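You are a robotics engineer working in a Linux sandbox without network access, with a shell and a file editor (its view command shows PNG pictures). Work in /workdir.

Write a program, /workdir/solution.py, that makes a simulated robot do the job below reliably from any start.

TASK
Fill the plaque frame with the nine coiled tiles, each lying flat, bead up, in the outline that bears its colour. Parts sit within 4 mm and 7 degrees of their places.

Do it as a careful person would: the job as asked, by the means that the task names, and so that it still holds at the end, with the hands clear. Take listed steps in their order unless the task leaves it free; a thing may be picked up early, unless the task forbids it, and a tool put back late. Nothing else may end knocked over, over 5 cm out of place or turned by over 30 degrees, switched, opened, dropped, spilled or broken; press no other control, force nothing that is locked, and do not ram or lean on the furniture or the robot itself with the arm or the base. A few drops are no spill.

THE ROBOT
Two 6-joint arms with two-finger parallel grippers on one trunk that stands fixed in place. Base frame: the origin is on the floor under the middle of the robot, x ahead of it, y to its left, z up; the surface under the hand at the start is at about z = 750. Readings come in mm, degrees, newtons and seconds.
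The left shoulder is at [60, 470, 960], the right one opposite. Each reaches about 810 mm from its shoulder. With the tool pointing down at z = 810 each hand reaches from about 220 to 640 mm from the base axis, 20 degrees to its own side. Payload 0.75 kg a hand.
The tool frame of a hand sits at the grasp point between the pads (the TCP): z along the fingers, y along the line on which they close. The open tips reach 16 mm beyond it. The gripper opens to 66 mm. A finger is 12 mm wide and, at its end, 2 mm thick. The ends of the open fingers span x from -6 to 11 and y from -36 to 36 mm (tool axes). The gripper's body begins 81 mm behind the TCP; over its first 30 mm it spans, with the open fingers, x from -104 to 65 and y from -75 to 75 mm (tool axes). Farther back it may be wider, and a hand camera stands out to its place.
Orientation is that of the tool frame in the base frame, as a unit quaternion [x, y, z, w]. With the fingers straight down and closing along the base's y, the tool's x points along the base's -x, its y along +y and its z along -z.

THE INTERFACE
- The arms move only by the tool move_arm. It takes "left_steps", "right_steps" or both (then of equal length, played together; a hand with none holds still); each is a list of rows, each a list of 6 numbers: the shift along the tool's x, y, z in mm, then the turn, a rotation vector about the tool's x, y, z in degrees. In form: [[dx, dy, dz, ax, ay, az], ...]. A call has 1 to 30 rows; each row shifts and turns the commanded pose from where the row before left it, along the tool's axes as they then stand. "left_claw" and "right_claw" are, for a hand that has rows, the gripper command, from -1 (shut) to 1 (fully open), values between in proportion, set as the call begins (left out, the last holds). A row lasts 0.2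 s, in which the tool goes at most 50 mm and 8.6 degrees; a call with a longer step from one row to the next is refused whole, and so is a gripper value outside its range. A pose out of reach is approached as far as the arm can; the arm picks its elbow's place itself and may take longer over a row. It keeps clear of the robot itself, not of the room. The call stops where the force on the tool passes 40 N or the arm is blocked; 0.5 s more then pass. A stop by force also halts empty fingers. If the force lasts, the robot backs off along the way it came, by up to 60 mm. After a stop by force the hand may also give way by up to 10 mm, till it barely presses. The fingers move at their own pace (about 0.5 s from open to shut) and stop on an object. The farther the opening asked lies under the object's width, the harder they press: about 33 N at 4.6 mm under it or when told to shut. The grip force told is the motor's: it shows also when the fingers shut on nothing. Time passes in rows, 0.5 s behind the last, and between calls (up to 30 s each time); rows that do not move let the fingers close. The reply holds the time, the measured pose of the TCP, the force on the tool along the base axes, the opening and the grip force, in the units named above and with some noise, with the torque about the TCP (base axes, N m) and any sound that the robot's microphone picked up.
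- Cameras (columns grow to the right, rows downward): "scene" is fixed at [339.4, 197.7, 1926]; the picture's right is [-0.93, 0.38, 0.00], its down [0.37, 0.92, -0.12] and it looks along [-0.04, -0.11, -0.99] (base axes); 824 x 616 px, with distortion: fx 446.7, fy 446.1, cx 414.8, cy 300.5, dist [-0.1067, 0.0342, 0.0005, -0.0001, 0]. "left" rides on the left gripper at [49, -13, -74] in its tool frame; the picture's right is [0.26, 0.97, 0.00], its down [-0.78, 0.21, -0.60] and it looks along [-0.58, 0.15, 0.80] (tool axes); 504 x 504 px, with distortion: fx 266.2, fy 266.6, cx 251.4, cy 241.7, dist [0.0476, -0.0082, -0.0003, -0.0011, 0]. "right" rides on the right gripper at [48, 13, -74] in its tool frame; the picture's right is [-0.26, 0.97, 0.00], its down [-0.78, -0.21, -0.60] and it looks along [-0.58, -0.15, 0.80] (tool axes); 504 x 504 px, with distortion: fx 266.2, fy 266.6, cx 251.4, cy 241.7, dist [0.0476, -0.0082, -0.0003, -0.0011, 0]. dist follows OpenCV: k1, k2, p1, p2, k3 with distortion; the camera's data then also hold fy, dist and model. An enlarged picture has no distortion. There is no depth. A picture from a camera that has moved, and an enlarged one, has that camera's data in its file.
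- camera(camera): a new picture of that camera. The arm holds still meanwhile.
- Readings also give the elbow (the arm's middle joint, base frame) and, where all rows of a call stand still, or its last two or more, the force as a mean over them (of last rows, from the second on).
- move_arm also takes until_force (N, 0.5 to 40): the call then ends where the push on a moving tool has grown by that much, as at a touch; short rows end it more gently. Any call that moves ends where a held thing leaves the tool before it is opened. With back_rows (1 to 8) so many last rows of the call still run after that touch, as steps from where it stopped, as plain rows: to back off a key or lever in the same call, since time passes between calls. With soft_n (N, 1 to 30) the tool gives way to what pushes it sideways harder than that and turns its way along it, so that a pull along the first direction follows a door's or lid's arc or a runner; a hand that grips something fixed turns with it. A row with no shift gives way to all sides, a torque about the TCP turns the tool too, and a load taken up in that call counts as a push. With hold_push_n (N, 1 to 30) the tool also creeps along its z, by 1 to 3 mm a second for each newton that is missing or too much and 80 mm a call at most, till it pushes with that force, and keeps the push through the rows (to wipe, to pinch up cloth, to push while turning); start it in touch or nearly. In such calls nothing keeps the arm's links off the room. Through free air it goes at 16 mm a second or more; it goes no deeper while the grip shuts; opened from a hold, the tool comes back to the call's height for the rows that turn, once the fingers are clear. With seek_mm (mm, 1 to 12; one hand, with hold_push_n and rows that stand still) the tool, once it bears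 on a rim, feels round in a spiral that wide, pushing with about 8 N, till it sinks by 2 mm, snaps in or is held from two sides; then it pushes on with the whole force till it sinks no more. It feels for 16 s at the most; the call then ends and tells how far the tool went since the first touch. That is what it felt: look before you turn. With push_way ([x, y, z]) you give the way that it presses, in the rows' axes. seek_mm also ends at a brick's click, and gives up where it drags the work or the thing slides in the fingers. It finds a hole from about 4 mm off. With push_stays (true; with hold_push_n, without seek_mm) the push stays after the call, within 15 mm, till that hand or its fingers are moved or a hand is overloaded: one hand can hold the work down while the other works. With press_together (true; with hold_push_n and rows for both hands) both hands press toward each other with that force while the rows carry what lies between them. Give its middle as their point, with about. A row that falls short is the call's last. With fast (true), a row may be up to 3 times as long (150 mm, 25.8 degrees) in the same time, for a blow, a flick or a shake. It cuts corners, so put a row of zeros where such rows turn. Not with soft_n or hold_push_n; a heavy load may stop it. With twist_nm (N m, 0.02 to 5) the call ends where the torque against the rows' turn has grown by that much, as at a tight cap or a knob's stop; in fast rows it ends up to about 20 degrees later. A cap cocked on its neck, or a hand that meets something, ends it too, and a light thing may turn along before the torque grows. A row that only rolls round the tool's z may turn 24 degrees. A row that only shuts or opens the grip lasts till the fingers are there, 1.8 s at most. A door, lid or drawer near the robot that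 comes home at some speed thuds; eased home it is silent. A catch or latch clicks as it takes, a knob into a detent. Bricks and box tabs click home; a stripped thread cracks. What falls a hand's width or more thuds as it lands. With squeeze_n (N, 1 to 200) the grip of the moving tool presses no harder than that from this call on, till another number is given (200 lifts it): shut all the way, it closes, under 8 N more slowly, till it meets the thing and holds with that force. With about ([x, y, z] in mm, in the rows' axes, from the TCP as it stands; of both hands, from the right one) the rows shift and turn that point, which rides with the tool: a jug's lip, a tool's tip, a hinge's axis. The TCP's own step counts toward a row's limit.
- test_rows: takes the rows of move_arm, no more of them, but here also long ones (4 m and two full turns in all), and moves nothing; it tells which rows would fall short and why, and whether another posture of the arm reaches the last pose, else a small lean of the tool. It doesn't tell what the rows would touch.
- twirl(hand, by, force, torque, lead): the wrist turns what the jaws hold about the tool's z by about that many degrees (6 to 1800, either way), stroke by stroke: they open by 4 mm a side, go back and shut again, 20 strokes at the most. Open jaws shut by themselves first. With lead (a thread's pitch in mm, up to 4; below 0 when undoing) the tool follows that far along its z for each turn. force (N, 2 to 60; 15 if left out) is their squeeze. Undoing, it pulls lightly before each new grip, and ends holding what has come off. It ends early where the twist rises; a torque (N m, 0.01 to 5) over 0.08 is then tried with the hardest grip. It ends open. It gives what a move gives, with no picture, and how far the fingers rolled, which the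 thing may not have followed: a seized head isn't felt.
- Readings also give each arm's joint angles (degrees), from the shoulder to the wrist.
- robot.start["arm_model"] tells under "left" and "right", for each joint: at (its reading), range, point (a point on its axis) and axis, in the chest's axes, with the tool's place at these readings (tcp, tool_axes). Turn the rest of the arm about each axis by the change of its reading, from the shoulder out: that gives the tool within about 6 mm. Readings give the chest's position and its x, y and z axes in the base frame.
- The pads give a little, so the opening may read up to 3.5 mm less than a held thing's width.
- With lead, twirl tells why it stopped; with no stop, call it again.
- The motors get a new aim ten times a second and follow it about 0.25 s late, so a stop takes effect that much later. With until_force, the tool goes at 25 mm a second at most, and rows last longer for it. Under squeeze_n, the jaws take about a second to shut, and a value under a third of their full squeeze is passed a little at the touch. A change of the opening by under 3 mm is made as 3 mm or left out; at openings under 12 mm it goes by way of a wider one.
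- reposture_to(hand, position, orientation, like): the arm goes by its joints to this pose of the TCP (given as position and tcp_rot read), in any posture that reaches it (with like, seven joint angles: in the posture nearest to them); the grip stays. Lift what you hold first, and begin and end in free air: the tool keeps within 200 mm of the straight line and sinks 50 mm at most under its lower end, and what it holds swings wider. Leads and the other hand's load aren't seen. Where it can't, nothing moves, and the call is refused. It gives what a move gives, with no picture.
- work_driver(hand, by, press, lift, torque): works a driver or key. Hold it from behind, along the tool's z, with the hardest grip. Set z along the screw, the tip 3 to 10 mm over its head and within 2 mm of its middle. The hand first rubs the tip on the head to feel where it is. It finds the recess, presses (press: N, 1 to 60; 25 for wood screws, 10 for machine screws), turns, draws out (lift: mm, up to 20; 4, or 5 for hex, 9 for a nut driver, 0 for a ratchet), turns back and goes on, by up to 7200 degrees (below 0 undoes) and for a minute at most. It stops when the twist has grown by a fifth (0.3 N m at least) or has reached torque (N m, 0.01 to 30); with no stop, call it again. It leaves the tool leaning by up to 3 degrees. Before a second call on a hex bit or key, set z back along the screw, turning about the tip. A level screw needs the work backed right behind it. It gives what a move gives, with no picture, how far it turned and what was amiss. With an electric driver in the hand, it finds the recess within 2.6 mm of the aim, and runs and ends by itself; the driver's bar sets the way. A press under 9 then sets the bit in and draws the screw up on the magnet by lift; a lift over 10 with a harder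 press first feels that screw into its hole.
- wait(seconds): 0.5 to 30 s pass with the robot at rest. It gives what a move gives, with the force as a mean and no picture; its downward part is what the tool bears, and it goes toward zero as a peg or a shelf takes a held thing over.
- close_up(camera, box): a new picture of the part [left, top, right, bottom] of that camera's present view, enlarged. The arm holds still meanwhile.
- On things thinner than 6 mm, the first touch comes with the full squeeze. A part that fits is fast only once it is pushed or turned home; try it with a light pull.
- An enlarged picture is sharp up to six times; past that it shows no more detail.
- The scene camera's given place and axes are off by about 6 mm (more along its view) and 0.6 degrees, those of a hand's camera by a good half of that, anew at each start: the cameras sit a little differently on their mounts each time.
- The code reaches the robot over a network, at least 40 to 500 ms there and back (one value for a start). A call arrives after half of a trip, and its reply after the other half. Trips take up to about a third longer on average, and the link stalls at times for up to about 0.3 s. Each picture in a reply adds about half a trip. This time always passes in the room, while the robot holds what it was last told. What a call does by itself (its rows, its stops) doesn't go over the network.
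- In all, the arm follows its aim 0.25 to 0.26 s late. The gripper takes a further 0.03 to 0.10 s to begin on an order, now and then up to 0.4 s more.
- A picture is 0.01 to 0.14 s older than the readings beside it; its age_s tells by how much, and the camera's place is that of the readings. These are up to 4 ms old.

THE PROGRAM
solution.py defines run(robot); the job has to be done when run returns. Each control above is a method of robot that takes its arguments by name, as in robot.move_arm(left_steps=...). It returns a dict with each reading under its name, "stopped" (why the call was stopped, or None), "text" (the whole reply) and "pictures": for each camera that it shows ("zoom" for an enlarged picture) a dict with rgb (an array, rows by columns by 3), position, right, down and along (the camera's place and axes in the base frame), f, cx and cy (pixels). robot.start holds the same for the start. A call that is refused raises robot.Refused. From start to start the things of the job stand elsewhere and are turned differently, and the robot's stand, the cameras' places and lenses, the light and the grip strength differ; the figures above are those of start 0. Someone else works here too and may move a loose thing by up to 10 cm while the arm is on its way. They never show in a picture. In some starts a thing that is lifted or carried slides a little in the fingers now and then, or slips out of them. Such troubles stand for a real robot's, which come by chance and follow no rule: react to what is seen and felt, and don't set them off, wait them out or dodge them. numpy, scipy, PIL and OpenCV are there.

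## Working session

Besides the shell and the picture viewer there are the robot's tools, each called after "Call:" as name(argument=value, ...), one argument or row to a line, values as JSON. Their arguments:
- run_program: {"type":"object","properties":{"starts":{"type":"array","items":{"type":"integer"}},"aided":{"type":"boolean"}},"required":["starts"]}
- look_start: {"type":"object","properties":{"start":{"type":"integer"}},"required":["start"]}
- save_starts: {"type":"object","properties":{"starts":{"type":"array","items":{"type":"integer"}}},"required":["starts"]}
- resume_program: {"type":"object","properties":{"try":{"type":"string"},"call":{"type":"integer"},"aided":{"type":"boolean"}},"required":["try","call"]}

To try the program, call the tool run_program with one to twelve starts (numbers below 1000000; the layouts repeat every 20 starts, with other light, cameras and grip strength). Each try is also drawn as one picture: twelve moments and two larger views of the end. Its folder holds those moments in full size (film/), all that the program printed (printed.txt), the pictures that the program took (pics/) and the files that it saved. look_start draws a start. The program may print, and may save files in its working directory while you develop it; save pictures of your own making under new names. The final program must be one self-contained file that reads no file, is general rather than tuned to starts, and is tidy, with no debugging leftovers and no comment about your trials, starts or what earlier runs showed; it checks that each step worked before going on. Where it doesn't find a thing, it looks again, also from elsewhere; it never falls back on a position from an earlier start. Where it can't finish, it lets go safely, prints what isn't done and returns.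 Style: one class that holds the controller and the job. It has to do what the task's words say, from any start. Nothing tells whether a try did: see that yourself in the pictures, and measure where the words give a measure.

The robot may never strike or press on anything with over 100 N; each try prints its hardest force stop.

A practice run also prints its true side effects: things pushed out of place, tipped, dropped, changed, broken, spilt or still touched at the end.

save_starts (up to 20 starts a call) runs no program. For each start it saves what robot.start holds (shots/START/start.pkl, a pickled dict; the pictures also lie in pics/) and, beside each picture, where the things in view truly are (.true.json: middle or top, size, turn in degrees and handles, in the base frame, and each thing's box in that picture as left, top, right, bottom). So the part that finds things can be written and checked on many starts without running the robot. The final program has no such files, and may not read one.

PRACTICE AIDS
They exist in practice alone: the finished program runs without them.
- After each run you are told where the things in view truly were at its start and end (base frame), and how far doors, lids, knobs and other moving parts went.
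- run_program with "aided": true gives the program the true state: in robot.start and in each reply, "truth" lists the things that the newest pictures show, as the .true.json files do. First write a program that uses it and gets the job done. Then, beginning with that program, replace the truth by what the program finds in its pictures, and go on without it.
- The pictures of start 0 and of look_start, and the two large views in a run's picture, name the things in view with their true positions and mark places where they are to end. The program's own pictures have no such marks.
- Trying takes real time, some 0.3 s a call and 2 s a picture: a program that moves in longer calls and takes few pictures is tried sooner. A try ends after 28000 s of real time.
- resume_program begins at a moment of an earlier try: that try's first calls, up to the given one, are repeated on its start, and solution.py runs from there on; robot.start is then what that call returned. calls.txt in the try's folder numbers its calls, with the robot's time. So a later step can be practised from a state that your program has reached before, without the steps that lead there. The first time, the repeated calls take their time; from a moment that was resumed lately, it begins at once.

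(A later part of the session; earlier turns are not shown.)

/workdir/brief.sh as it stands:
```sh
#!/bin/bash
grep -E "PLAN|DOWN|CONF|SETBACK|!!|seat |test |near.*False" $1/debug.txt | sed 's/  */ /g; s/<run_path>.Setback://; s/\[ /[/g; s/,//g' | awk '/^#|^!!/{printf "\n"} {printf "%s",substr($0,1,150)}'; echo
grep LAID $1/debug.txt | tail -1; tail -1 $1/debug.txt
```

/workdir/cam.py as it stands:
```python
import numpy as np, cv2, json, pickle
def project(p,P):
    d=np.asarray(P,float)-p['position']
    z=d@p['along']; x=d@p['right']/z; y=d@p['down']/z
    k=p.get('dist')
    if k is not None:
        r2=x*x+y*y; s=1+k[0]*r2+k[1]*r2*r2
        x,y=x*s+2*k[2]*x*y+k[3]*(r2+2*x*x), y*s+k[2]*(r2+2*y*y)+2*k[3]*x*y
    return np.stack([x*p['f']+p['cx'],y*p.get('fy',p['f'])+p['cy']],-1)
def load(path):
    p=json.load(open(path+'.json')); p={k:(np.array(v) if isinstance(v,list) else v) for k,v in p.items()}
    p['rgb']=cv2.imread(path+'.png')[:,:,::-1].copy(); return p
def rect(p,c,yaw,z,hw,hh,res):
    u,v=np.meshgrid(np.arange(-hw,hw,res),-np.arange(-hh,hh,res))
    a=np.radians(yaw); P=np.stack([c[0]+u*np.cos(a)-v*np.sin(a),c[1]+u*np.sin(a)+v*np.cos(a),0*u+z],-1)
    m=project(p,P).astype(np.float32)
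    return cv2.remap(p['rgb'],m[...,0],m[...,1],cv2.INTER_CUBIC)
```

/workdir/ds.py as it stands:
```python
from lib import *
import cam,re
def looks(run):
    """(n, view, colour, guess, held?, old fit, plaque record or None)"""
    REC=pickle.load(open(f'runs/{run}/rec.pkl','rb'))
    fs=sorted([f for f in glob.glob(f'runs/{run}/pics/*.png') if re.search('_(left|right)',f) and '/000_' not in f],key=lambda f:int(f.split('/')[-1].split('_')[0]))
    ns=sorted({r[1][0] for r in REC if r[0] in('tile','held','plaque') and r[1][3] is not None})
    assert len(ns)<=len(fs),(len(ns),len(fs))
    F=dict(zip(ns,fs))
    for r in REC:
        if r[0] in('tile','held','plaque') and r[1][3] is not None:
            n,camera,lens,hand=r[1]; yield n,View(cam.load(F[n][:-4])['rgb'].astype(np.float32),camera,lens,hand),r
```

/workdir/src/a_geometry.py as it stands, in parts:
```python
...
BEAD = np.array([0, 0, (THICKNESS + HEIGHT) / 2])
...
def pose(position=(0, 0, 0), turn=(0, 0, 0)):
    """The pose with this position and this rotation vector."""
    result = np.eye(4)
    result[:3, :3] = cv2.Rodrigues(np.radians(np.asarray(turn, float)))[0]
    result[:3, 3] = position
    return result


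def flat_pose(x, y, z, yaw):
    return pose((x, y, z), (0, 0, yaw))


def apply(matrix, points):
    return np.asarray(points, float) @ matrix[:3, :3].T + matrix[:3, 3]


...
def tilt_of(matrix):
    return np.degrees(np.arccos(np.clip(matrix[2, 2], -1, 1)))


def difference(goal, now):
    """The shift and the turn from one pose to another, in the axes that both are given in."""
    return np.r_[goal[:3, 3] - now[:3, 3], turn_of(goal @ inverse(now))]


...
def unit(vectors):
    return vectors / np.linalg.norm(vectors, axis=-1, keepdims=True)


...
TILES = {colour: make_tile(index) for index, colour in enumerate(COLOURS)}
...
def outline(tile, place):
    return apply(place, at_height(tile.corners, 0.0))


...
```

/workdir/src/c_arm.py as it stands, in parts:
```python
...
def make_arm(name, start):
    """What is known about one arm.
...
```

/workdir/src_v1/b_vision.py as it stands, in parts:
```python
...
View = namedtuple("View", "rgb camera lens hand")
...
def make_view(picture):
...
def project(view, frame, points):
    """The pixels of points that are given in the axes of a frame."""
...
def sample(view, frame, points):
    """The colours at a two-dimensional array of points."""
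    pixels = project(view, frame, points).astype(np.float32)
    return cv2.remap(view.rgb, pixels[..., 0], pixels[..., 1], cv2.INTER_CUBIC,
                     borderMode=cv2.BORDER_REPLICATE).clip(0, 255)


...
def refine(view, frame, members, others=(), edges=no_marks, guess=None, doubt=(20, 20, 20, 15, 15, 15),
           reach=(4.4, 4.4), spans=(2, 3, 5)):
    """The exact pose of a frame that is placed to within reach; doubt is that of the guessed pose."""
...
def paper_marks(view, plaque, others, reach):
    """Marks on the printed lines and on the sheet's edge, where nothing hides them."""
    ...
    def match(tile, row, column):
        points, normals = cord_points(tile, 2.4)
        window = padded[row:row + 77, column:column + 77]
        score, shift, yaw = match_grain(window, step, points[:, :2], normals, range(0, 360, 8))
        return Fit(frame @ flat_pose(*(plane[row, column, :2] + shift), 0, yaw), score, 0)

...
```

View /workdir/v/h1.png

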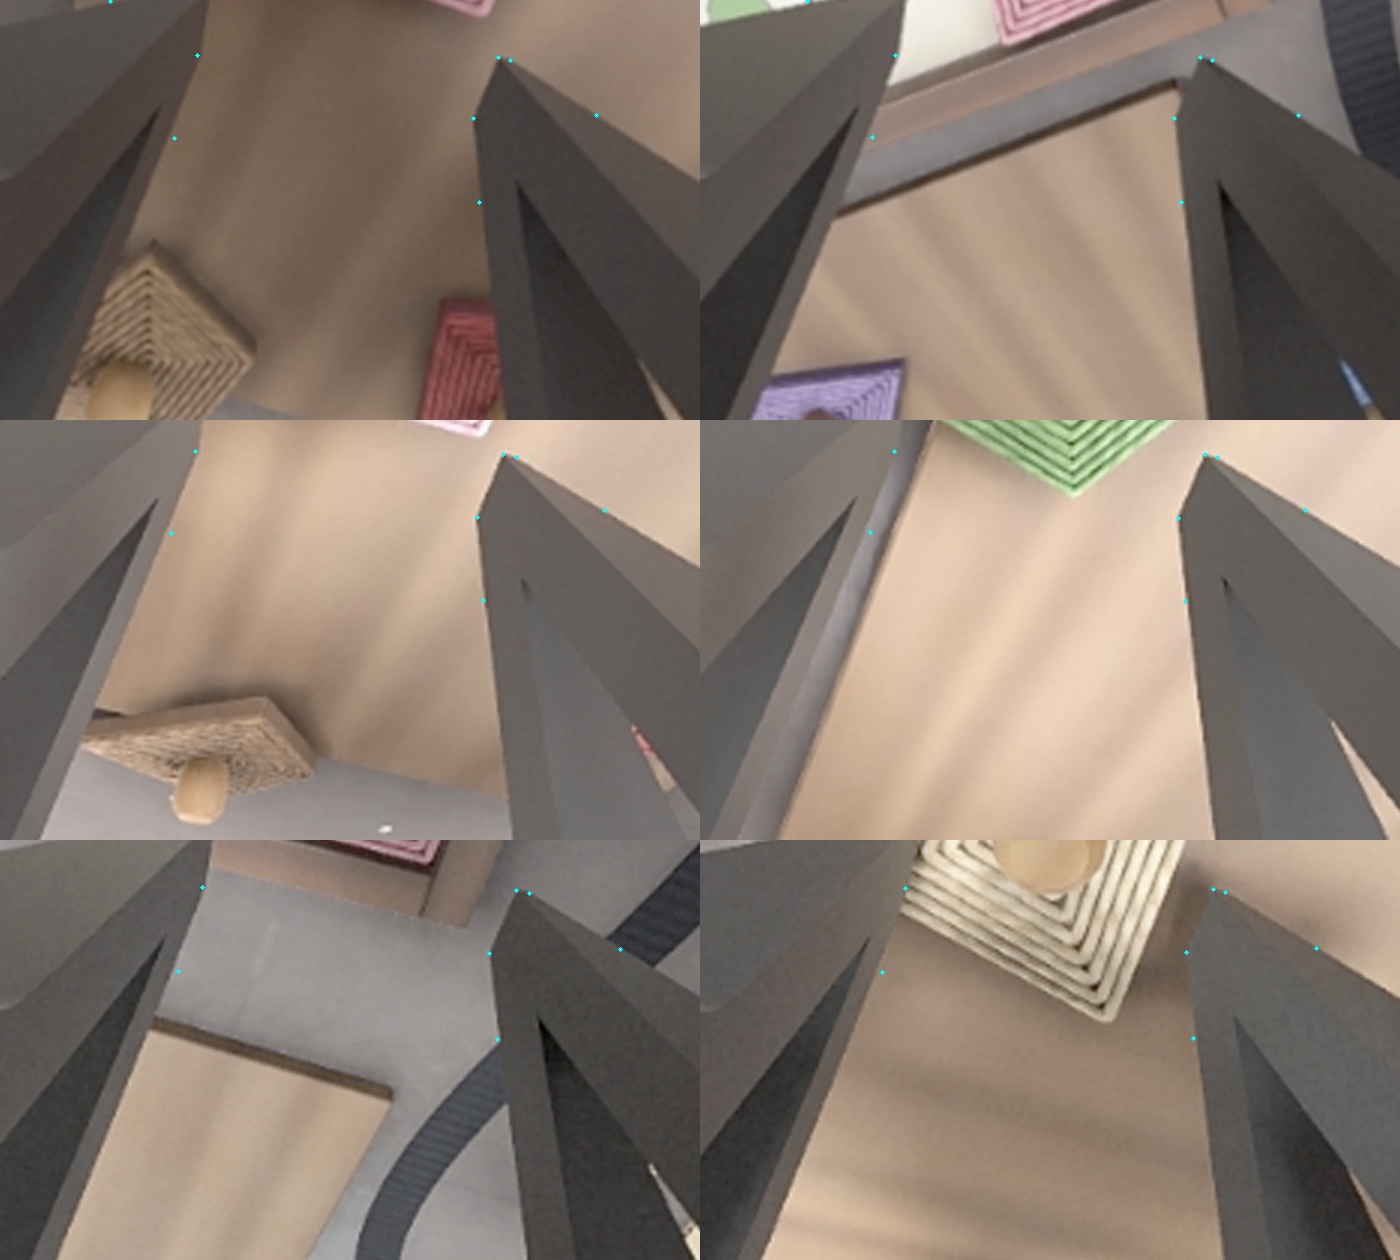

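```bash
cd /workdir && cat > t27.py <<'E'
from ds import *
G={}
for s in (0,1,2,3):
    st=pickle.load(open(f'shots/{s}/start.pkl','rb')); arms={h:make_arm(h,st) for h in ('left','right')}; seen=set()
    for h in arms:
        v=make_view(st['pictures'][h]); G[s,h]=[(v.rgb.astype(np.uint8),v.lens,arms[h].mount,st[h+'_grip_width'])]
    last=-9
    for n,v,r in looks(f'018_start{s}'):
        if v.hand[1]<30 or n in seen or n-last<10: continue
        seen.add(n); last=n; h='left' if inverse(v.hand[0])[1,3]<0 else 'right'
        if len(G[s,h])<13: G[s,h].append((v.rgb.astype(np.uint8),v.lens,arms[h].mount,v.hand[1]))
pickle.dump(G,open('fingers.pkl','wb')); print({k:len(v) for k,v in G.items()})
E
python3 t27.py; cat > t28.py <<'E'
from lib import *
G=pickle.load(open('fingers.pkl','rb'))
def prep(g):
    rgb,lens,mount,op=g; d,a=np.gradient(cv2.GaussianBlur(np.log(rgb.astype(np.float32).mean(-1)+15),(0,0),1.5)); return View(rgb,mount,lens,None),a,d,op
G={k:[prep(g) for g in v] for k,v in G.items()}
def score(g,shifts,P,each=False):
    view,a,d,op=g; points,ways=[],[]
    for side in (1,-1):
        y=side*(op/2+P[0])
        E=(((7.5+P[1]*2,y+side*(P[2]+P[3]*2),-14),(7.5,y+side*P[2],16),14),((7.5,y,16),(-2.5,y,16),10),((-2.5,y,16),(-2.5-P[4]*3,y,-29),20))
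        for s,e,n in E:
            s,e=np.array(s),np.array(e); points+=list(s+np.linspace(.08,.92,n)[:,None]*(e-s)); ways+=[side*unit(e-s)]*n
    points=np.array(points); I=np.eye(4)
    t=unit(project(view,I,points+.1*np.array(ways))-project(view,I,points)); px=project(view,I,points+shifts[:,None]).astype(np.float32)
    sl=[cv2.remap(im,px[...,0],px[...,1],cv2.INTER_LINEAR) for im in (a,d)]
    r=np.tanh((sl[1]*t[:,0]-sl[0]*t[:,1])/.12); return r if each else r.mean(1)
def find(gs,P,shift=None):
    ax=gs[0][0].camera[:3,:3]; st=((11,16,33),(1.2,3,13)) if shift is None else ((.5,1.6,7),); shift=np.zeros(3) if shift is None else shift
    for sr,dr,c in st:
        sw,dp=np.linspace(-sr,sr,c),np.linspace(-dr,dr,17); S=shift+np.stack(np.meshgrid(sw,sw,dp),-1).reshape(-1,3)@ax.T
        sc=np.mean([score(g,S,P) for g in gs],0); shift=S[sc.argmax()]
    return shift,sc.max()
if __name__=='__main__':
    P=np.array([.35,2.9,1.7,7.,2.7]); SH={k:find(v,P)[0] for k,v in G.items()}
    def f(x):
        Q=x[:5]; return -np.mean([np.mean([score(g,x[5+3*i:8+3*i][None],Q)[0] for g in v[:5]]) for i,v in enumerate(G.values())])
    for it in range(3):
        sh=np.concatenate(list(SH.values()))
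        r=minimize(lambda q:f(np.r_[q[0],2.9,q[1:],sh]),P[[0,2,3,4]],method='Nelder-Mead',options=dict(maxfev=120,initial_simplex=P[[0,2,3,4]]+.25*np.eye(5,4))); P[[0,2,3,4]]=r.x
        SH={k:find(v,P,SH[k])[0] for k,v in G.items()}; print(P,r.fun)
    for k,v in G.items(): print(k,v[0][0].camera[:3,:3].T@SH[k],find(v,P,SH[k])[1])
    print(np.mean([score(g,SH[k][None],P,True)[0] for k,v in G.items() for g in v],0))
E
time python3 t28.py
```

```text
{(0, 'left'): 13, (0, 'right'): 7, (1, 'left'): 13, (1, 'right'): 6, (2, 'left'): 13, (2, 'right'): 4, (3, 'left'): 13, (3, 'right'): 3}
[0.22 2.9  1.66 6.96 2.27] -0.6454321147285424
[0.26 2.9  1.55 6.94 2.21] -0.6509440041945352
[0.29 2.9  1.35 7.03 2.24] -0.6520762495894371
(0, 'left') [-1.58 -0.82  2.05] 0.5938790108382739
(0, 'right') [ 2.43 -0.57  8.4 ] 0.6996780685531448
(1, 'left') [-2.72  1.53 -0.48] 0.670611010692919
(1, 'right') [ 2.95 -0.17 -3.22] 0.7263118623124091
(2, 'left') [-0.    1.33  1.18] 0.6245757330087424
(2, 'right') [ 2.03 -2.43 -2.85] 0.7093685539526722
(3, 'left') [-1.09  1.24  3.67] 0.6534189816793172
(3, 'right') [ -0.69  -5.35 -11.2 ] 0.6068534222947907
[0.77 0.73 0.72 0.72 0.7  0.71 0.66 0.7  0.67 0.68 0.68 0.7  0.72 0.74 0.73 0.77 0.77 0.75 0.75 0.76 0.77 0.77 0.77 0.78 0.81 0.82 0.8  0.81 0.82 0.82 0.81 0.8  0.78 0.75 0.69 0.65 0.62 0.6  0.62
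 0.61 0.59 0.56 0.53 0.52 0.66 0.72 0.75 0.75 0.74 0.74 0.73 0.73 0.74 0.7  0.7  0.69 0.69 0.65 0.57 0.62 0.62 0.61 0.62 0.63 0.64 0.65 0.64 0.64 0.67 0.72 0.72 0.75 0.74 0.73 0.7  0.65 0.56 0.49
 0.44 0.32 0.31 0.3  0.29 0.34 0.27 0.24 0.2  0.22]
real	0m14.544s
user	0m13.186s
sys	0m1.:00s
```

```bash
cd /workdir && sed -i 's/((-2.5,y,16),(-2.5-P\[4\]\*3,y,-29),20)/((-2.5,y,16),(-2.5-P[4]*2,y,-14),16)/' t28.py && python3 t28.py | head -11 && cat > t29.py <<'E'
from t28 import *
import itertools,random
P=np.array([.3,2.9,1.4,7.,2.4]); random.seed(1)
for k,v in G.items():
    ref=find(v,P)[0]; ax=v[0][0].camera[:3,:3]
    one=[np.linalg.norm(find([g],P)[0]-ref) for g in v]
    tri=[np.linalg.norm(find([v[0],*random.sample(v[1:],2)],P)[0]-ref) for _ in range(10)]
    print(k,np.round(one,1),np.round(tri,1))
E
time python3 t29.py
```

```text
[0.26 2.9  1.62 7.   2.07] -0.6893705539873163
[0.26 2.9  1.46 7.07 2.  ] -0.691581377322088
[0.28 2.9  1.4  7.05 2.03] -0.6923423116694116
(0, 'left') [-1.58 -0.85  2.2 ] 0.6414092423462883
(0, 'right') [ 2.43 -0.57  8.57] 0.7432578403474934
(1, 'left') [-2.75  1.61 -0.55] 0.7153455855092911
(1, 'right') [ 2.95 -0.17 -3.22] 0.7755454285306494
(2, 'left') [-0.17  1.41  1.08] 0.6661948018441779
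(2, 'right') [ 2.03 -2.43 -2.85] 0.7531379476428822
(3, 'left') [-1.17  1.38  3.42] 0.711092703123373
(3, 'right') [ -0.72  -5.18 -11.43] 0.6243039778452083
(0, 'left') [0.8 0.4 1.2 0.  4.6 1.4 0.  0.9 0.  0.  2.5 7.5 0.8] [0.4 0.8 0.8 0.8 0.8 0.8 0.8 0.8 0.4 0.8]
(0, 'right') [0.4 2.9 3.  0.5 0.4 0.8 2.1] [0.5 0.  0.  0.1 0.4 0.4 0.4 0.4 0.5 0.4]
(1, 'left') [0.2 0.4 0.8 0.5 1.7 0.2 2.9 0.5 2.5 0.8 0.  0.8 2.1] [0.4 0.  0.  0.4 0.4 0.4 0.  0.4 0.5 0.4]
(1, 'right') [0.  0.  0.8 0.8 0.2 0. ] [0. 0. 0. 0. 0. 0. 0. 0. 0. 0.]
(2, 'left') [0.4 0.8 0.4 0.9 0.5 0.5 0.3 0.5 0.4 0.  0.4 0.8 2.5] [0.4 0.4 0.  0.  0.  0.  0.  0.2 0.  0.8]
(2, 'right') [0.6 2.5 0.4 0.8] [0.  0.  0.  0.4 0.4 0.4 0.  0.  0.  0. ]
(3, 'left') [0.7 0.4 0.4 0.  0.  0.4 0.4 1.3 0.  0.2 0.4 0.4 8.2] [0.8 0.4 0.4 0.2 0.2 0.8 0.4 0.4 0.8 0.8]
(3, 'right') [0.4 0.4 2.9] [0. 0. 0. 0. 0. 0. 0. 0. 0. 0.]
real	0m46.364s
user	0m35.501s
sys	0m9.620s
```

```bash
cd /workdir && cat > t30.py <<'E'
from lib import *
D=pickle.load(open('held018.pkl','rb'))
def fh(view,tile,guess,doubt,reach,spans):
    across=guess[:3,:3].T@np.array([0,1.,0]); local=inverse(flat_pose(*BEAD,np.degrees(np.arctan2(-across[0],across[1]))))
    f=refine(view,guess@inverse(local),[(tile,local)],doubt=doubt,reach=reach,spans=spans); return f._replace(pose=f.pose@local)
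def dd(a,b): return np.r_[apply(a,BEAD)-apply(b,BEAD),difference(a,b)[3:]]
if __name__=='__main__':
  for d in D:
    if d['k']==1 and d['run'][-1] in '012':
        tile=TILES[d['colour']]; o=f"{d['run'][-1]} {d['colour'][:3]} {d['hand'][1]}"
        sq=np.diag([1,np.clip(d['hand'][1]/13,.75,1),1,1.]); v=View(d['rgb'].astype(np.float32),inverse(sq)@inverse(d['hand'][0]),d['lens'],d['hand'])
        A=fh(v,tile,d['prior'],(3,2,.02,.02,.02,15),(4,2.6),(1,2,2,3,5)); B=fh(v,tile,A.pose,(5,3,3,8,8,15),(1,1),(3,5)); C=fh(v,tile,B.pose,(5,3,3,8,8,15),(1,1),(3,5))
        print(o,'%.2f %.2f %.2f'%(d['score'],A.score,B.score),dd(A.pose,d['prior'])[[0,1,5]].round(1),dd(B.pose,A.pose).round(1),np.abs(dd(C.pose,B.pose)).max().round(1))
E
time python3 t30.py | sed 's/  */ /g'
```

```text
0 pin 10.4 0.83 0.81 0.83 [-1.3 0.1 -0.1] [-0.1 -0.3 0. -2. -0.5 -0.2] 0.7
0 gre 10.4 0.79 0.77 0.79 [-1.3 0.2 -0.9] [ 0.1 -0.1 -0.7 0.1 0.7 -0.2] 0.7
0 bei 10.4 0.85 0.77 0.86 [-0.7 0.2 -0.2] [ 0.4 0.2 -1.5 1.5 0.2 0.4] 1.0
0 bro 10.4 0.78 0.77 0.78 [-1.7 -0.1 -0.2] [ 0.2 0.2 -0.5 1.1 -0.6 0.3] 0.5
0 whi 10.3 0.81 0.79 0.82 [ 1.4 -0.1 -0.5] [ 0.2 0.3 -0.6 1.3 -0.8 0.2] 0.9
0 pur 10.3 0.77 0.76 0.77 [-0.2 0.7 0.5] [-0.1 -0.1 0.4 0.5 0.1 0. ] 0.2
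0 pur 10.4 0.75 0.72 0.75 [ 1. 0.5 -0.1] [-0.1 -0.2 0.4 -1.6 -0. 0.2] 0.1
0 pur 10.3 0.83 0.83 0.83 [-1.4 0.5 -2.6] [-0. -0.1 -0.1 -0.1 0.5 -0.1] 0.4
0 yel 10.3 0.85 0.85 0.86 [ 0. -0.5 -1.8] [-0.3 -0. -0.3 -0.2 2. 0.5] 0.9
0 blu 10.3 0.83 0.76 0.83 [-1.8 0.8 0.2] [ 0.3 -0.3 -1.3 -0.5 -0. -0.6] 0.5
0 red 10.3 0.81 0.81 0.83 [-0.4 0.6 0.3] [-0. 0.4 0.4 1.9 -0.5 0.1] 0.8
0 red 10.3 0.72 0.72 0.76 [-0.5 -0.2 3.1] [-0.2 0.4 0.8 0.2 -0.3 0.1] 0.2
1 pin 10.6 0.64 0.60 0.63 [-0.4 -0.1 1. ] [-0.1 0. 0.4 -0.8 -1.6 -0.1] 0.4
1 pin 10.2 0.62 0.53 0.55 [-1.5 -2.5 0.3] [ 0.1 -0.1 -0.3 1.1 0.3 0.3] 0.3
1 gre 10.6 0.70 0.69 0.69 [ 3.2 -1.2 0.2] [ 0. 0.2 0.1 1.3 -0. 0.3] 1.1
1 bei 10.6 0.82 0.81 0.83 [-0.6 0.8 0.1] [ 0.2 0.1 -1. 1.4 0. 0.2] 0.8
1 bro 10.6 0.73 0.75 0.75 [-0.7 0.4 2.6] [-0. -0. 0.1 -0.4 -0.2 -0.1] 0.3
1 whi 10.2 0.83 0.60 0.83 [1. 0.5 0.6] [ 0.2 0.4 -1.2 3.3 0.6 -0.7] 0.1
1 whi 10.2 0.81 0.78 0.82 [-1.3 0.9 -0.1] [ 0. -0.1 -0.7 -0.9 1.1 -0.3] 0.2
1 red 10.2 0.73 0.71 0.73 [ 0.2 0.6 -0.4] [ 0.1 -0.1 -0.7 0.3 0.8 0.2] 0.3
1 whi 10.2 0.81 0.71 0.82 [-1.3 1. -0.5] [ 0.1 -0.1 -1.2 -1.2 1.7 -0.4] 0.2
1 red 10.2 0.73 0.74 0.75 [-0.6 0.7 0.1] [ 0.1 -0.3 -0.4 -0.4 0.1 -0.2] 0.1
2 pin 10.6 0.84 0.83 0.84 [-1.1 0.3 -0.7] [ 0.1 -0.1 -0.2 -0.7 -0.9 0. ] 0.3
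2 gre 10.6 0.77 0.77 0.77 [-1.3 -0.1 0.3] [ 0. -0. 0.2 -0.4 -0.7 -0.1] 0.5
2 bei 10.8 0.83 0.81 0.83 [-0.5 0.2 -0.7] [ 0.1 0.1 0. 0.7 -1.6 0.4] 0.5
2 bro 10.6 0.76 0.77 0.76 [-1.5 0.7 -0.3] [-0.2 0.1 0.2 1.1 2.7 -0.3] 1.6
2 whi 10.3 0.80 0.80 0.80 [-1.1 -0.5 -0.1] [ 0. 0.1 0.1 0.4 -0.4 0.1] 0.5
2 whi 10.3 0.77 0.67 0.78 [-0.9 0.5 -0.2] [ 0.4 -0.1 -1.3 -0.6 1.1 -0.1] 0.7
2 pur 10.3 0.84 0.79 0.85 [ 0. -0.3 3.4] [ 0.1 -0.2 -1.2 -0.6 1.4 -0.1] 0.4
2 bei 10.8 0.80 0.78 0.82 [-0.4 0.4 0.3] [-0. 0.3 0. 1.8 -0.3 0.2] 0.3
2 bei 10.8 0.81 0.77 0.82 [-0.1 0.3 0.6] [ 0. 0.3 0.1 2.1 -0.9 0.2] 0.3
2 bei 10.8 0.81 0.77 0.82 [-0.5 0.3 0.6] [ 0. 0.3 0.1 1.9 -0.9 0.2] 0.3
2 bei 10.8 0.80 0.79 0.82 [-0.1 0.3 0.4] [ 0.1 0.3 -0.2 1.9 -0.8 0.2] 0.5
2 bei 10.8 0.81 0.78 0.82 [-0.8 0.4 0.7] [ 0. 0.3 0. 1.8 -0.9 0.1] 0.3
2 bei 10.8 0.81 0.77 0.82 [0. 0.3 0.5] [ 0. 0.3 0. 2.2 -0.8 0.2] 0.4
2 pur 10.6 0.80 0.79 0.80 [-1.8 0.3 -1. ] [-0. 0.3 -0. 2.4 0.6 0.8] 1.7
2 bei 10.8 0.74 0.68 0.74 [-1.9 0.7 -0.7] [ 0.3 0.1 -0.8 2. -1.6 0.8] 0.3
2 yel 10.6 0.83 0.79 0.82 [-1.1 0.1 1.2] [-0.2 0.4 0.4 1.9 1.5 -0.3] 1.0
2 blu 10.3 0.77 0.72 0.74 [ 0.7 -2.6 -0.4] [ 0.3 0.2 -0.9 0.8 -0.5 0.3] 0.4
2 blu 10.3 0.74 0.73 0.75 [-1.1 0.2 -0.1] [ 0.2 0. -0.8 0.1 0.5 0.1] 0.3
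2 bro 10.6 0.77 0.75 0.79 [0. 0.2 0.5] [-0.3 0.4 0.4 2.7 2.7 0.2] 1.2
2 red 10.3 0.75 0.73 0.77 [-0.7 0.1 -0.2] [-0.6 0.1 1.1 -0. 2.1 0.1] 1.4
real	0m24.879s
user	0m22.698s
sys	0m1.960s
```

```bash
cd /workdir && for s in 0 1 2 3; do grep -B1 -A4 -E "^   touch" runs/018_start$s/debug.txt | grep -E "steer 1.5|touch|DOWN|true" | sed 's/  */ /g; s/\[ /[/g; s/,//g' | awk '/steer/{a=$3" "$4" "$5; ok=1} /touch/{b=$2" "$3" "$4; f=$NF} /true/{t=$(NF-2)" "$(NF-1)} /DOWN/{if(ok)print '$s',substr($2,1,3),a,"->",b,"F",f,"true",t,"z",$7,$8,$9,$10; ok=0}' | tr -d '[]'; done
```

```text
0 pin -1.03 0.38 -0.95 -> -1. -0.32 2.45 F 5.4 true 3 758.0 z z 1.2 0.7 0.6
0 gre -0.25 0.51 0.32 -> -0.01 -0.53 2.7 F 8.9 true 1 758.0 z 2.1 2. 1.7 1.7
0 bei -0.27 0.23 -0.24 -> -0.78 -0.52 2.44 F 10.2 true 1 758.0 z 2.2 0.3 0.8 3.
0 bro -0.13 -0.49 0.24 -> 1.02 0.05 1.71 F 8.2 true 0 758.0 z 0.1 -0.1 -0. 0.2
0 whi 0.01 -1.01 -0.19 -> 1.44 -0.54 2.21 F 5.9 true 2 758.0 z 1. 1.1 1. 0.9
0 pur 0.17 0.24 1.46 -> 2.04 0.53 5.5 F 6.8 true 6 757.0 z 4.2 1.1 4.4 6.5
0 pur 1.15 0.06 2.47 -> 1.96 -1.47 5.9 F 7.9 true 6 757.0 z 7.4 1.2 3.6 7.2
0 pur 0.2 1.16 -2.77 -> 0.17 -0.58 2.51 F -1.5 true 1 758.0 z 0.6 2.5 1.6 0.6
0 pur -0.6 0.42 0.3 -> 0.29 -0.52 3.59 F 9.4 true 2 758.0 z 2.3 2.2 2.4 2.5
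0 yel 0.31 0.41 1.05 -> -0.48 -1.69 1.07 F 3.6 true 3 758.0 z 0.5 -1.2 -1. 0.
0 blu -0.54 -0.8 -0.2 -> -0.75 -0.3 1.07 F 5.4 true 1 758.0 z 0.1 -1.4 -0.6 0.6
0 red -0.15 1.14 0.69 -> 0.49 -1.46 4.41 F 7.7 true 5 759.0 z 2.4 3.3 3.6 2.1
0 red 0.07 0.03 -0. -> 0.7 -1.2 2.9 F 10.7 true 7 757.0 z -1.1 0.8 3.7 1.3
1 pin -0.06 1.2 -0.3 -> 0.12 -0.55 1.62 F 6.0 true 2 758.0 z -0.4 -0.4 0.1 -0.1
1 gre 0.55 -1.07 -1.6 -> 0.35 -0.76 2.28 F 2.0 true 2 758.0 z 0.7 1.5 1.7 0.8
1 bei -1.04 -0.56 -0.01 -> -1.03 -0.11 2.56 F 8.5 true 1 758.0 z 1.7 0.8 0.8 1.9
1 bro 0.11 -0.52 -0.92 -> 0.27 -0.06 2.95 F 8.3 true 2 757.0 z 1.3 1.1 1.8 2.5
1 whi -0.42 0.48 -0.99 -> 0.92 -0.27 2.88 F 5.2 true 4 757.0 z 1.8 0.3 0.2 1.3
1 whi -0.62 0.3 -0. -> -0.33 -0.05 3.38 F 7.0 true 5 757.0 z z 2.1 1.3 1.9
1 red -0.3 -0.55 -0.58 -> 1.36 -0.02 5.76 F 6.6 true 4 759.0 z 4. 4.5 5. 4.2
1 red 1.12 0.03 -0.55 -> -0.4 -0.03 1.81 F 7.8 true 1 757.0 z -0. 0.7 0.7 -0.5
2 pin -0.44 -0.14 0.08 -> 0.24 -0.07 1.74 F 8.2 true 2 758.0 z 0. 0.9 1.1 -0.1
2 gre -0.08 -0. 0.4 -> -0.11 -0.69 4.18 F 14.7 true 1 758.0 z 3. 2.8 2.6 2.8
2 bei 0.22 -0.3 0.08 -> 1.79 -1.74 5.76 F 13.9 true 7 758.0 z z 8.4 2.7 1.1
2 bei -0.36 0.04 0.05 -> 0. -0.85 1.53 F 8.5 true 1 758.0 z 0.2 0.2 -0. 0.
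2 bro 0.89 0.06 0.5 -> 1.94 -1.75 2.49 F 11.7 true 1 757.0 z 1.1 -0.5 0.1 2.7
2 whi -0.16 0.16 0.14 -> 0.91 -1.99 4.02 F 12.3 true 7 757.0 z 4.1 2.7 2.2 3.3
2 whi -0.3 -0.04 0.16 -> 0.33 -0.58 2.65 F 9.7 true 2 758.0 z 0.9 1.4 0.9 0.5
2 pur 0.24 0.45 0.12 -> 1.3 -3.58 2.76 F 6.8 true 2 758.0 z 1.6 1.8 1.3 1.1
2 bei 0.27 0.42 -0.24 -> 0.92 -0.21 3.34 F 15.5 true 0 758.0 z 0.7 3. 4.4 1.2
2 bei 0.46 0.48 -0.14 -> 0.5 0.18 3.14 F 11.2 true 0 758.0 z 0.4 2.5 3.8 0.9
2 bei 0.04 0.27 -0.37 -> 0.73 0.01 3.8 F 15.1 true 0 758.0 z 1.2 2.8 4.1 1.7
2 bei -0.19 -0.24 0.05 -> 0.8 0.08 3.62 F 15.5 true 0 758.0 z 1. 3.2 4.5 1.4
2 bei -0.65 0.62 0.34 -> 0.67 -0.39 3.92 F 20.1 true 0 758.0 z 1.8 3.6 4.8 2.3
2 pur -0.07 -0.33 -0.27 -> -0.01 -1.35 3.2 F 9.4 true 2 758.0 z 3. 0. 1.2 3.
2 bei 0.6 -0.88 0.11 -> 1.37 -1.82 6.09 F 10.0 true 6 756.0 z 6.2 2.6 2.5 7.
2 bei 0.38 -0.01 0.63 -> 1.57 -1.02 7.32 F 12.6 true 7 756.0 z 6.9 2.6 4.3 9.
2 bei 0.1 0.28 0.59 -> 0.23 -0.32 2.84 F 10.8 true 1 758.0 z 1.3 1.5 1.8 1.5
2 yel -0.2 0.15 0.18 -> 1.79 0.43 2.94 F 6.6 true 1 758.0 z 2.3 0.3 1.5 2.4
2 blu 0.38 -0.38 -0.27 -> 2.09 -0.9 4.19 F 14.0 true 11 755.0 z 0.5 2.9 6.4 4.3
2 blu 0.28 -0.07 0.58 -> 0.77 -1.07 4.52 F 10.4 true 9 756.0 z 2. 2.3 5.2 4.8
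2 blu 0.07 -0.12 0.24 -> 0.32 -0.43 2.42 F 9.4 true 3 757.0 z 0.7 -0.3 1.1 2.
2 blu 0.23 -0.63 0.08 -> 0.24 -0.72 1.71 F 10.5 true 1 758.0 z 0.4 1. 0.5 0.1
2 bro -0.41 -0.26 -0.66 -> 1.5 -0.57 6.82 F 14.5 true 7 756.0 z 4.7 4. 5. 6.6
2 bro -0.21 -0.09 -0.18 -> 0.81 -0.61 6.8 F 14.2 true 7 756.0 z 5.7 4.4 4.2 6.
2 bro -0.45 -0.18 -0.38 -> 0.67 0.27 3.37 F 19.3 true 0 758.0 z 3.2 3.6 2.3 1.
2 red -0.22 0.09 0.62 -> 0.38 0.5 2.01 F 7.8 true 2 758.0 z 0.9 -0.6 -0.6 1.8
3 pin 0.17 0.31 0.19 -> -0.91 -0.13 3.17 F 8.4 true 8 757.0 z z 1.1 2.1 2.4
3 pin -0.31 -1.06 0.91 -> 0.16 -1.12 4.12 F 10.5 true 7 757.0 z z 3.3 0.7 0.9
3 gre 0.2 0.97 1.42 -> 1.3 0.36 7.99 F 11.3 true 10 757.0 z 3.9 8.3 9.4 4.2
3 gre -0.44 -0.97 0.55 -> 0.07 0.22 7.31 F 11.9 true 14 754.0 z 6.7 6.7 5.7 5.2
3 gre 0.18 -0.27 0.73 -> 1.14 0.22 7.21 F 12.5 true 13 755.0 z 6.3 6.4 5.8 5.3
3 gre -0.55 0.02 -1.14 -> 1.09 0.74 7.74 F 11.8 true 8 758.0 z 4.1 8.5 9. 3.7
3 gre 0.74 0.57 -0.45 -> 0.8 1.76 7.84 F 9.9 true 10 758.0 z 3.7 8.1 9.5 4.5
3 gre -0.11 0.97 -0.66 -> 0.14 0.89 7.41 F 11.4 true 14 754.0 z 6.8 6.2 5.6 6.2
3 gre 0.62 0.05 -0.41 -> 0.76 -0.14 7.24 F 13.4 true 9 758.0 z 5.6 8.2 7.5 3.7
3 gre -0.67 0.42 -1.02 -> -0.58 1.81 7.46 F 14.1 true 10 757.0 z 5.3 6.7 6.9 5.3
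3 gre 0.37 1.11 1.95 -> -1.03 2.74 3.14 F 13.9 true 3 757.0 z 3.5 -1. -1.1 4.7
3 bei 0.29 0.64 0.28 -> 1.78 -0.31 4.6 F 10.9 true 9 754.0 z 4.3 2.9 1. 3.4
3 bei 1.08 -0.03 -0.64 -> 3.55 -0.6 3.66 F 2.4 true 1 759.0 z 3.6 2.9 -0.2 1.6
3 bro 0.77 -0.48 0.37 -> -0.1 1.83 2.74 F 12.2 true 5 756.0 z z 4.7 0.1 -1.3
3 pin 0.1 0.86 0.39 -> 0.09 0.16 4.57 F 9.1 true 13 756.0 z 4.3 1.5 2.8 5.9
3 pin 0.13 -0.02 -0.78 -> 0.54 -1.65 5.2 F 9.1 true 12 756.0 z 4.7 2.8 2.7 5.3
3 pin -0.38 0.38 -0.59 -> 1.66 -0.27 7.08 F 5.8 true 13 758.0 z 9.2 6.5 0.8 6.6
3 pin 0.84 -1.57 1.23 -> -0.17 0.05 5.78 F 11.6 true 6 758.0 z 2.7 4.5 7.6 4.
3 pin 1.27 -0.09 1.83 -> 3.21 0.23 7.39 F 5.9 true 9 760.0 z 6.1 4.4 6.1 7.6
3 pin 1.31 0.45 0.22 -> 0.26 -0.87 2.79 F 7.8 true 9 757.0 z 1.5 0.8 1.7 2.3
3 whi -0.58 -0.91 -0.45 -> 1.76 1.21 5.32 F 7.1 true 7 758.0 z -1.4 6.9 8.8 2.5
3 whi -1.1 -0.56 -1.19 -> -1.77 1.05 5.17 F 11.2 true 14 753.0 z 2.8 4.4 5. 3.8
3 whi -0.23 0.42 0.49 -> 0.58 -0.23 1.5 F 6.4 true 1 758.0 z 0.3 0.1 -0.7 -0.5
3 gre 1.14 0.57 0.3 -> 2.12 3.73 4.76 F 9.7 true 12 754.0 z 4.3 1.2 1.8 6.2
3 gre 0.1 0.51 -0.4 -> 0.89 0.02 5.33 F 9.8 true 14 754.0 z 4. 6.9 4.8 -0.2
3 gre -0.72 0.06 -1.5 -> 0.17 0.09 4.97 F 8.2 true 11 755.0 z 3.9 4.7 3.7 2.2
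3 pur 0.04 0.41 0.09 -> -0.33 -0.55 2.41 F 8.2 true 0 758.0 z -0.5 1. 2.2 1.7
3 yel 0.66 0.71 -0.03 -> -0.07 0.71 1.39 F 9.9 true 2 757.0 z -4.2 3. 3.2 -1.5
3 blu 0.38 -0.95 0.04 -> -0.4 -1.1 6.29 F 19.2 true 7 758.0 z 2.5 5. 6.2 4.1
3 blu 0.46 1.1 1.8 -> 1.37 2.44 2.23 F 10.7 true 0 758.0 z -0. 1.8 1.3 -0.2
3 pur -0.18 -0.39 -0.13 -> 0.69 -0.26 2.64 F 6.7 true 1 758.0 z 2.1 0.5 1. 1.8
3 red 0.28 0.15 -0.4 -> 0.07 0.37 1.94 F 8.9 true 1 758.0 z -0.9 -0.1 1.4 0.3
```

```bash
cd /workdir && cat > t31.py <<'E'
from ds import *
import sys
for s in (0,1,2):
    run=f'018_start{s}'; txt=open(f'runs/{run}/debug.txt').read().split('\n'); true={}
    for i,l in enumerate(txt):
        m=re.match(r'\s+#(\d+) held',l)
        if m and txt[i-1].strip().startswith('true'): true[int(m[1])]=txt[i-1].split(']')[1].split()[1]
    L=list(looks(run)); P=None
    for i,(n,v,r) in enumerate(L):
        if r[0]=='plaque': P=r; continue
        if r[0]=='held' and P is not None and (i+1==len(L) or L[i+1][0]!=n) and n-P[1][0]<6:
            tool=r[4][0]; T=r[-1][0]; tile=TILES[r[2]]; op=v.hand[1]
            sq=tool@np.diag([1,np.clip(op/14,.8,1),1,1])@inverse(tool); view=v._replace(camera=tool@inverse(v.hand[0]))
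            laid=[(TILES[c],l) for c,l in P[2]]; cover=(tile,sq@T); guess=P[-1][0]
            edges=lambda f,w: paper_marks(view,f,[cover,*((t,f@l) for t,l in laid)],w)
            f=refine(view,guess,laid,[cover],edges,guess,(2,2,1.5,3,3,1))
            a,b=inverse(guess)@T,inverse(f.pose)@T
            print(s,r[2][:3],'true',true.get(n),'old %.0f %.1f'%(tilt_of(a),outline(tile,a)[:,2].max()),'| %.2f %.0f'%f[1:],'new %.0f'%tilt_of(b),outline(tile,b)[:,2].round(1),difference(b,a)[[0,1,5]].round(1))
E
python3 t31.py | sed 's/  */ /g'
```

```text
0 pin true 3 old 1 1.3 | 0.84 54 new 1 [1.3 0.7 0.7 1.4] [ 0.2 -0.3 -0. ]
0 gre true 1 old 0 2.1 | 0.75 51 new 1 [3.1 3.4 2.8 2.1] [ 0. -0.8 -0.1]
0 bei true 1 old 2 3.0 | 0.76 94 new 2 [2.2 0.2 0.8 3. ] [ 0.1 -0.2 -0. ]
0 bro true 0 old 0 0.2 | 0.68 71 new 0 [0.5 0.4 0.3 0.4] [-0.3 0. -0. ]
0 whi true 2 old 0 1.1 | 0.84 174 new 0 [1. 0.6 0.7 1. ] [ 0.1 -0.2 0. ]
0 pur true 6 old 5 6.5 | 0.83 173 new 5 [4.3 1. 4.2 6.5] [-0.1 0.6 0. ]
0 pur true 6 old 5 7.4 | 0.82 133 new 5 [7.6 1.1 3.5 7.2] [0.5 0.1 0. ]
0 pur true 1 old 2 2.5 | 0.84 147 new 2 [0.8 2.6 1.8 0.7] [ 0.5 0.3 -0.2]
0 pur true 2 old 0 2.5 | 0.87 86 new 1 [2.3 1.7 1.6 1.8] [0.2 0.1 0.2]
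0 yel true 3 old 1 0.5 | 0.85 141 new 2 [ 0. -3.4 -2.3 -0.4] [0.6 0.2 0.5]
0 blu true 1 old 1 0.6 | 0.78 224 new 1 [-0.2 -1.4 -0.7 0.2] [0.3 0. 0. ]
0 red true 5 old 1 3.6 | 0.69 327 new 1 [2.4 3.3 3.7 2.3] [ 0.1 -0.1 -0. ]
0 red true 7 old 4 3.7 | 0.50 355 new 5 [-1.7 1.9 6.1 1. ] [ 1.5 -1. 0.1]
1 pin true 2 old 1 0.1 | 0.67 64 new 1 [-0.6 -0.5 0. -0.3] [0. 0.1 0. ]
1 pin true 2 old 5 25.5 | 0.65 72 new 5 [21.1 25.4 21.7 17.5] [ 0.4 0. -0. ]
1 gre true 2 old 1 1.7 | 0.72 73 new 1 [0.9 1.7 1.8 0.8] [ 0.1 0.2 -0. ]
1 bei true 1 old 1 1.9 | 0.72 60 new 1 [1.5 0.6 0.5 1.7] [ 0. -0. 0.]
1 bro true 2 old 1 2.5 | 0.77 98 new 2 [0.2 0.5 1.5 1.7] [ 0.2 0. -0. ]
1 whi true 4 old 1 1.8 | 0.77 71 new 2 [ 1.4 -0.2 -0.6 0.6] [-0.5 -0.3 0.1]
1 whi true 5 old 1 2.6 | 0.71 45 new 1 [2. 1. 1.3 2.1] [ 0. -0.2 0.1]
1 red true 4 old 1 5.0 | 0.51 180 new 2 [3.2 3.6 5. 4.7] [ 1.2 -3.4 -0.5]
1 red true 1 old 1 0.7 | 0.82 112 new 1 [ 0.1 0.8 0.6 -0.5] [-0.2 -0.3 0. ]
2 pin true 2 old 1 1.1 | 0.83 54 new 1 [0.2 1.1 1.5 0.2] [-0.4 -0.4 -0. ]
2 gre true 1 old 0 3.0 | 0.87 33 new 1 [1.8 1.3 1.3 2. ] [-0.2 0.7 0.3]
2 bei true 7 old 6 8.6 | 0.81 22 new 6 [8.6 2.8 1.1 8.7] [-0. -0.1 -0. ]
2 bei true 1 old 0 0.2 | 0.80 20 new 0 [ 0.4 0.3 -0. 0.1] [-0.1 -0.2 0.1]
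2 bro true 1 old 2 2.7 | 0.81 61 new 2 [ 1.3 -0.5 -0.4 2.5] [ 0.7 -0.2 0.2]
2 whi true 7 old 1 4.1 | 0.69 144 new 2 [4.6 5. 3.5 3.1] [-3.1 -0.4 0. ]
2 whi true 2 old 1 1.4 | 0.86 124 new 1 [0.3 0.9 1.1 0.6] [-0.5 -0.2 -0. ]
2 pur true 2 old 1 1.8 | 0.29 114 new 2 [0.7 3.1 3. 1.8] [-0.6 -0.6 0.5]
2 bei true 0 old 3 4.4 | 0.69 86 new 4 [-3.9 0.3 0.8 -4.6] [-0.4 -4.4 1. ]
2 bei true 0 old 2 3.8 | 0.66 87 new 4 [-3.9 0.2 0.4 -4.7] [-0.5 -4.1 0.9]
2 bei true 0 old 2 4.1 | 0.65 93 new 4 [-4. -0.1 -0.3 -5. ] [-0.9 -4.6 1.1]
2 bei true 0 old 3 4.5 | 0.63 86 new 5 [-4. 0.4 0.3 -5.1] [-0.7 -4.3 1.1]
2 bei true 0 old 2 4.8 | 0.62 91 new 4 [-3.6 0.3 -0.1 -4.8] [-0.7 -4.4 1.1]
2 pur true 2 old 3 3.0 | 0.64 32 new 3 [ 2.9 -0.2 1. 2.8] [-0.1 0.4 0.1]
2 bei true 6 old 4 7.0 | 0.79 121 new 4 [6.1 2.3 2.1 6.7] [-0.2 0.3 0. ]
2 bei true 7 old 5 9.0 | 0.82 127 new 5 [6.8 2.5 4.2 9. ] [-0.2 -0.1 -0. ]
2 bei true 1 old 0 1.8 | 0.83 129 new 0 [1.4 1.6 1.9 1.7] [-0.5 -0.1 0. ]
2 yel true 1 old 2 2.4 | 0.78 128 new 2 [ 0.5 -1.4 0.6 1.3] [0.3 0.9 0.3]
2 blu true 11 old 6 6.4 | 0.71 211 new 5 [3.8 5.2 7.8 6.6] [-1.5 -1.7 -0.7]
2 blu true 9 old 4 5.2 | 0.68 185 new 3 [5.7 4.4 7.2 8.1] [-1.6 1.4 -1.2]
2 blu true 3 old 2 2.0 | 0.59 172 new 1 [1.4 0.7 1.6 2.1] [-0.1 0.2 -0.1]
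2 blu true 1 old 1 1.0 | 0.77 216 new 2 [-0.8 1.5 0.4 -1.4] [0.4 0.2 0.4]
2 bro true 7 old 2 6.6 | 0.64 146 new 2 [3.8 3.2 4.6 6.1] [-0.5 0.1 0. ]
2 bro true 7 old 1 6.0 | 0.65 131 new 1 [5.2 4.2 4.3 5.7] [-0.3 -0.2 0.1]
2 bro true 0 old 2 3.6 | 0.65 118 new 2 [2.5 3.5 2.4 0.3] [-0.1 0.2 0.1]
2 red true 2 old 2 1.8 | 0.83 307 new 2 [ 0.8 -0.7 -0.8 1.7] [-0.1 0.2 0.1]
```

```bash
cd /workdir && ./brief.sh runs/018_start1 | sed 's/seat [a-z]* \[[^]]*\] room/R/g; s/near [0-9]* False \[[^]]*\]/N/g' | cut -c1-230 | head -24; for s in 0 1 2 3; do echo -n "$s tile: "; grep -A1 "  true" runs/018_start$s/debug.txt | grep fit_tile | awk '{print $5}' | sort -n | awk '{a[NR]=$1} END{print a[1],a[2],a[3],a[4],a[int(NR*.1)],a[int(NR/2)],NR}'; echo -n "$s plaque: "; grep -E "plaque score" runs/018_start$s/debug.txt | awk '{print $4}' | sort -n | awk '{a[NR]=$1} END{print a[1],a[2],a[3],a[4],a[int(NR*.1)],a[int(NR/2)],NR}'; done
cat > t32.py <<'E'
from lib import *
D=pickle.load(open('held018.pkl','rb')); ims=[]
for run,c in (('1','pink'),('1','white'),('0','pink'),('2','blue')):
    d=[d for d in D if d['run'][-1]==run and d['colour']==c][1]
    ims.append(cv2.resize(d['rgb'][:300,:,::-1],None,fx=1.4,fy=1.4,interpolation=cv2.INTER_CUBIC))
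cv2.imwrite('v/h1.png',np.vstack([np.hstack(ims[:2]),np.hstack(ims[2:])]))
E
python3 t32.py
```

```text
 R 0.72
#13 PLAN pink left take [506 431 780 -15 16 -133] put [488 17 785 -17 -14 -4] tilt 1 N R 0.72 N DOWN pink [1.2 0.8 0.1] z [-0.4 -0.4 0.1 -0.1] room 0.01 CONF [1.2 0.8 -0.2 0.5 -0.2 0.1]
#39 SETBACK  the plaque is not where it was R 0.72
#43 PLAN pink left take [488 16 785 -17 -15 -4] put [488 17 785 -17 -14 -4] tilt 1 R 0.72
#57 SETBACK  the pink tile does not sit in the fingers as it should
!! 67 move_arm None ['clock: 106.7' "left joints allow a turn about the tool's z of: [80.0 -260.0]" 'heard: thud'] R 0.81
#109 PLAN green left take [473 264 782 0 -9 -146] put [393 18 784 3 -8 -107] tilt 1 R 0.81 N N DOWN green [1.6 0.5 0.5] z [0.7 1.5 1.7 0.8] room -0.50 CONF [0.7 0.2 -0.2 -0.2 0.6 -0.6] R 0.74
#138 PLAN beige left take [342 281 781 1 1 -36] put [490 141 785 0 0 127] tilt 1 N R 0.74 DOWN beige [-0.1 -0.3 -0.2] z [1.7 0.8 0.8 1.9] room 1.06 CONF [-0.3 -0.1 -0.4 0.6 0.2 -0.6] R 0.69
#164 PLAN brown left take [499 518 782 5 -6 -135] put [397 142 784 5 -6 -96] tilt 1 R 0.69 N DOWN brown [-0.5 1.1 0.2] z [1.3 1.1 1.8 2.5] room 0.60 CONF [-0.3 0.9 -0.4 0.3 1.3 -0.6] R 0.67
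#190 PLAN white right take [356 -257 784 17 -14 16] put [439 17 785 17 -14 -2] tilt 1 N R 0.67 N DOWN white [-0.4 2.6 0.4] z [1.8 0.3 0.2 1.3] room 1.41 CONF [0.8 4.3 -0.4 0.9 -0.5 -0.1] R 0.68
#219 PLAN white left take [440 18 784 -3 -15 -140] put [436 19 784 -3 -15 -140] tilt 0 R 0.68 DOWN white [1. 1.8 -0. ] z [2.1 1.3 1.9 2.6] room 0.21 CONF [0.5 2.7 -0.4 -0.6 1.7 -0.2] R 0.91
#262 PLAN purple right take [493 -241 784 0 -1 105] put [250 24 785 0 0 -69] relay tilt 1
!! 276 move_arm None ['clock: 386.1' "right joints allow a turn about the tool's z of: [100.0 -240.0]" 'heard: thud'] R 0.77
#320 PLAN yellow right take [362 -363 785 0 0 109] put [250 24 785 0 0 -69] relay tilt 1
!! 335 move_arm None ['clock: 461.5' "right joints allow a turn about the tool's z of: [100.0 -240.0]" 'heard: thud'] R 0.66
#378 PLAN blue right take [466 -98 786 0 -7 134] put [251 2 784 -4 7 -38] relay tilt 1
!! 394 move_arm None ['clock: 532.2' "right joints allow a turn about the tool's z of: [140.0 -210.0]" 'heard: thud'] R 0.98
#436 PLAN red left take [378 405 784 -1 -1 -114] put [445 82 785 0 0 135] tilt 1 R 0.98 DOWN red [1.9 1.6 0.4] z [4. 4.5 5. 4.2] room -0.55 CONF [3.8 -0.8 4.4 0.1 -4.7 -1. ]
#468 SETBACK  the red tile does not lie flat R 0.66
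#472 PLAN white left take [439 17 784 -3 -15 -140] put [436 18 784 -3 -15 -140] tilt 0 R 0.66 N
#486 SETBACK  the plaque is not where it was
!! 497 move_arm None ['clock: 664.2' "left joints allow a turn about the tool's z of: [170.0 -170.0]" 'heard: thud'] R 1.57
#539 PLAN red left take [442 78 789 -5 0 -136] put [442 79 785 0 0 -135] tilt 5 R 1.57 DOWN red [0.4 1. 0.4] z [-0. 0.7 0.7 -0.5] room 1.54 CONF [-0.1 1.6 0.8 0.2 -0.3 -0.4]
#800 LAID {'green': [0.6, 0.4, -0.4], 'beige': [0.1, 0.2, -0.4], 'brown': [-0.7, 0.9, -0.3], 'red': [0.1, 1.5, -0.3]} known 4
0 tile: 0.77 0.81 0.82 0.82 0.82 0.86 38
0 plaque: 0.55 0.64 0.68 0.68 0.72 0.80 85
1 tile: 0.72 0.74 0.75 0.78 0.75 0.85 39
1 plaque: 0.32 0.49 0.56 0.57 0.57 0.74 58
2 tile: 0.81 0.82 0.82 0.83 0.83 0.87 74
2 plaque: 0.34 0.48 0.50 0.53 0.58 0.76 109
3 tile: 0.65 0.79 0.79 0.80 0.82 0.86 73
3 plaque: 0.42 0.50 0.50 0.59 0.69 0.80 152
```

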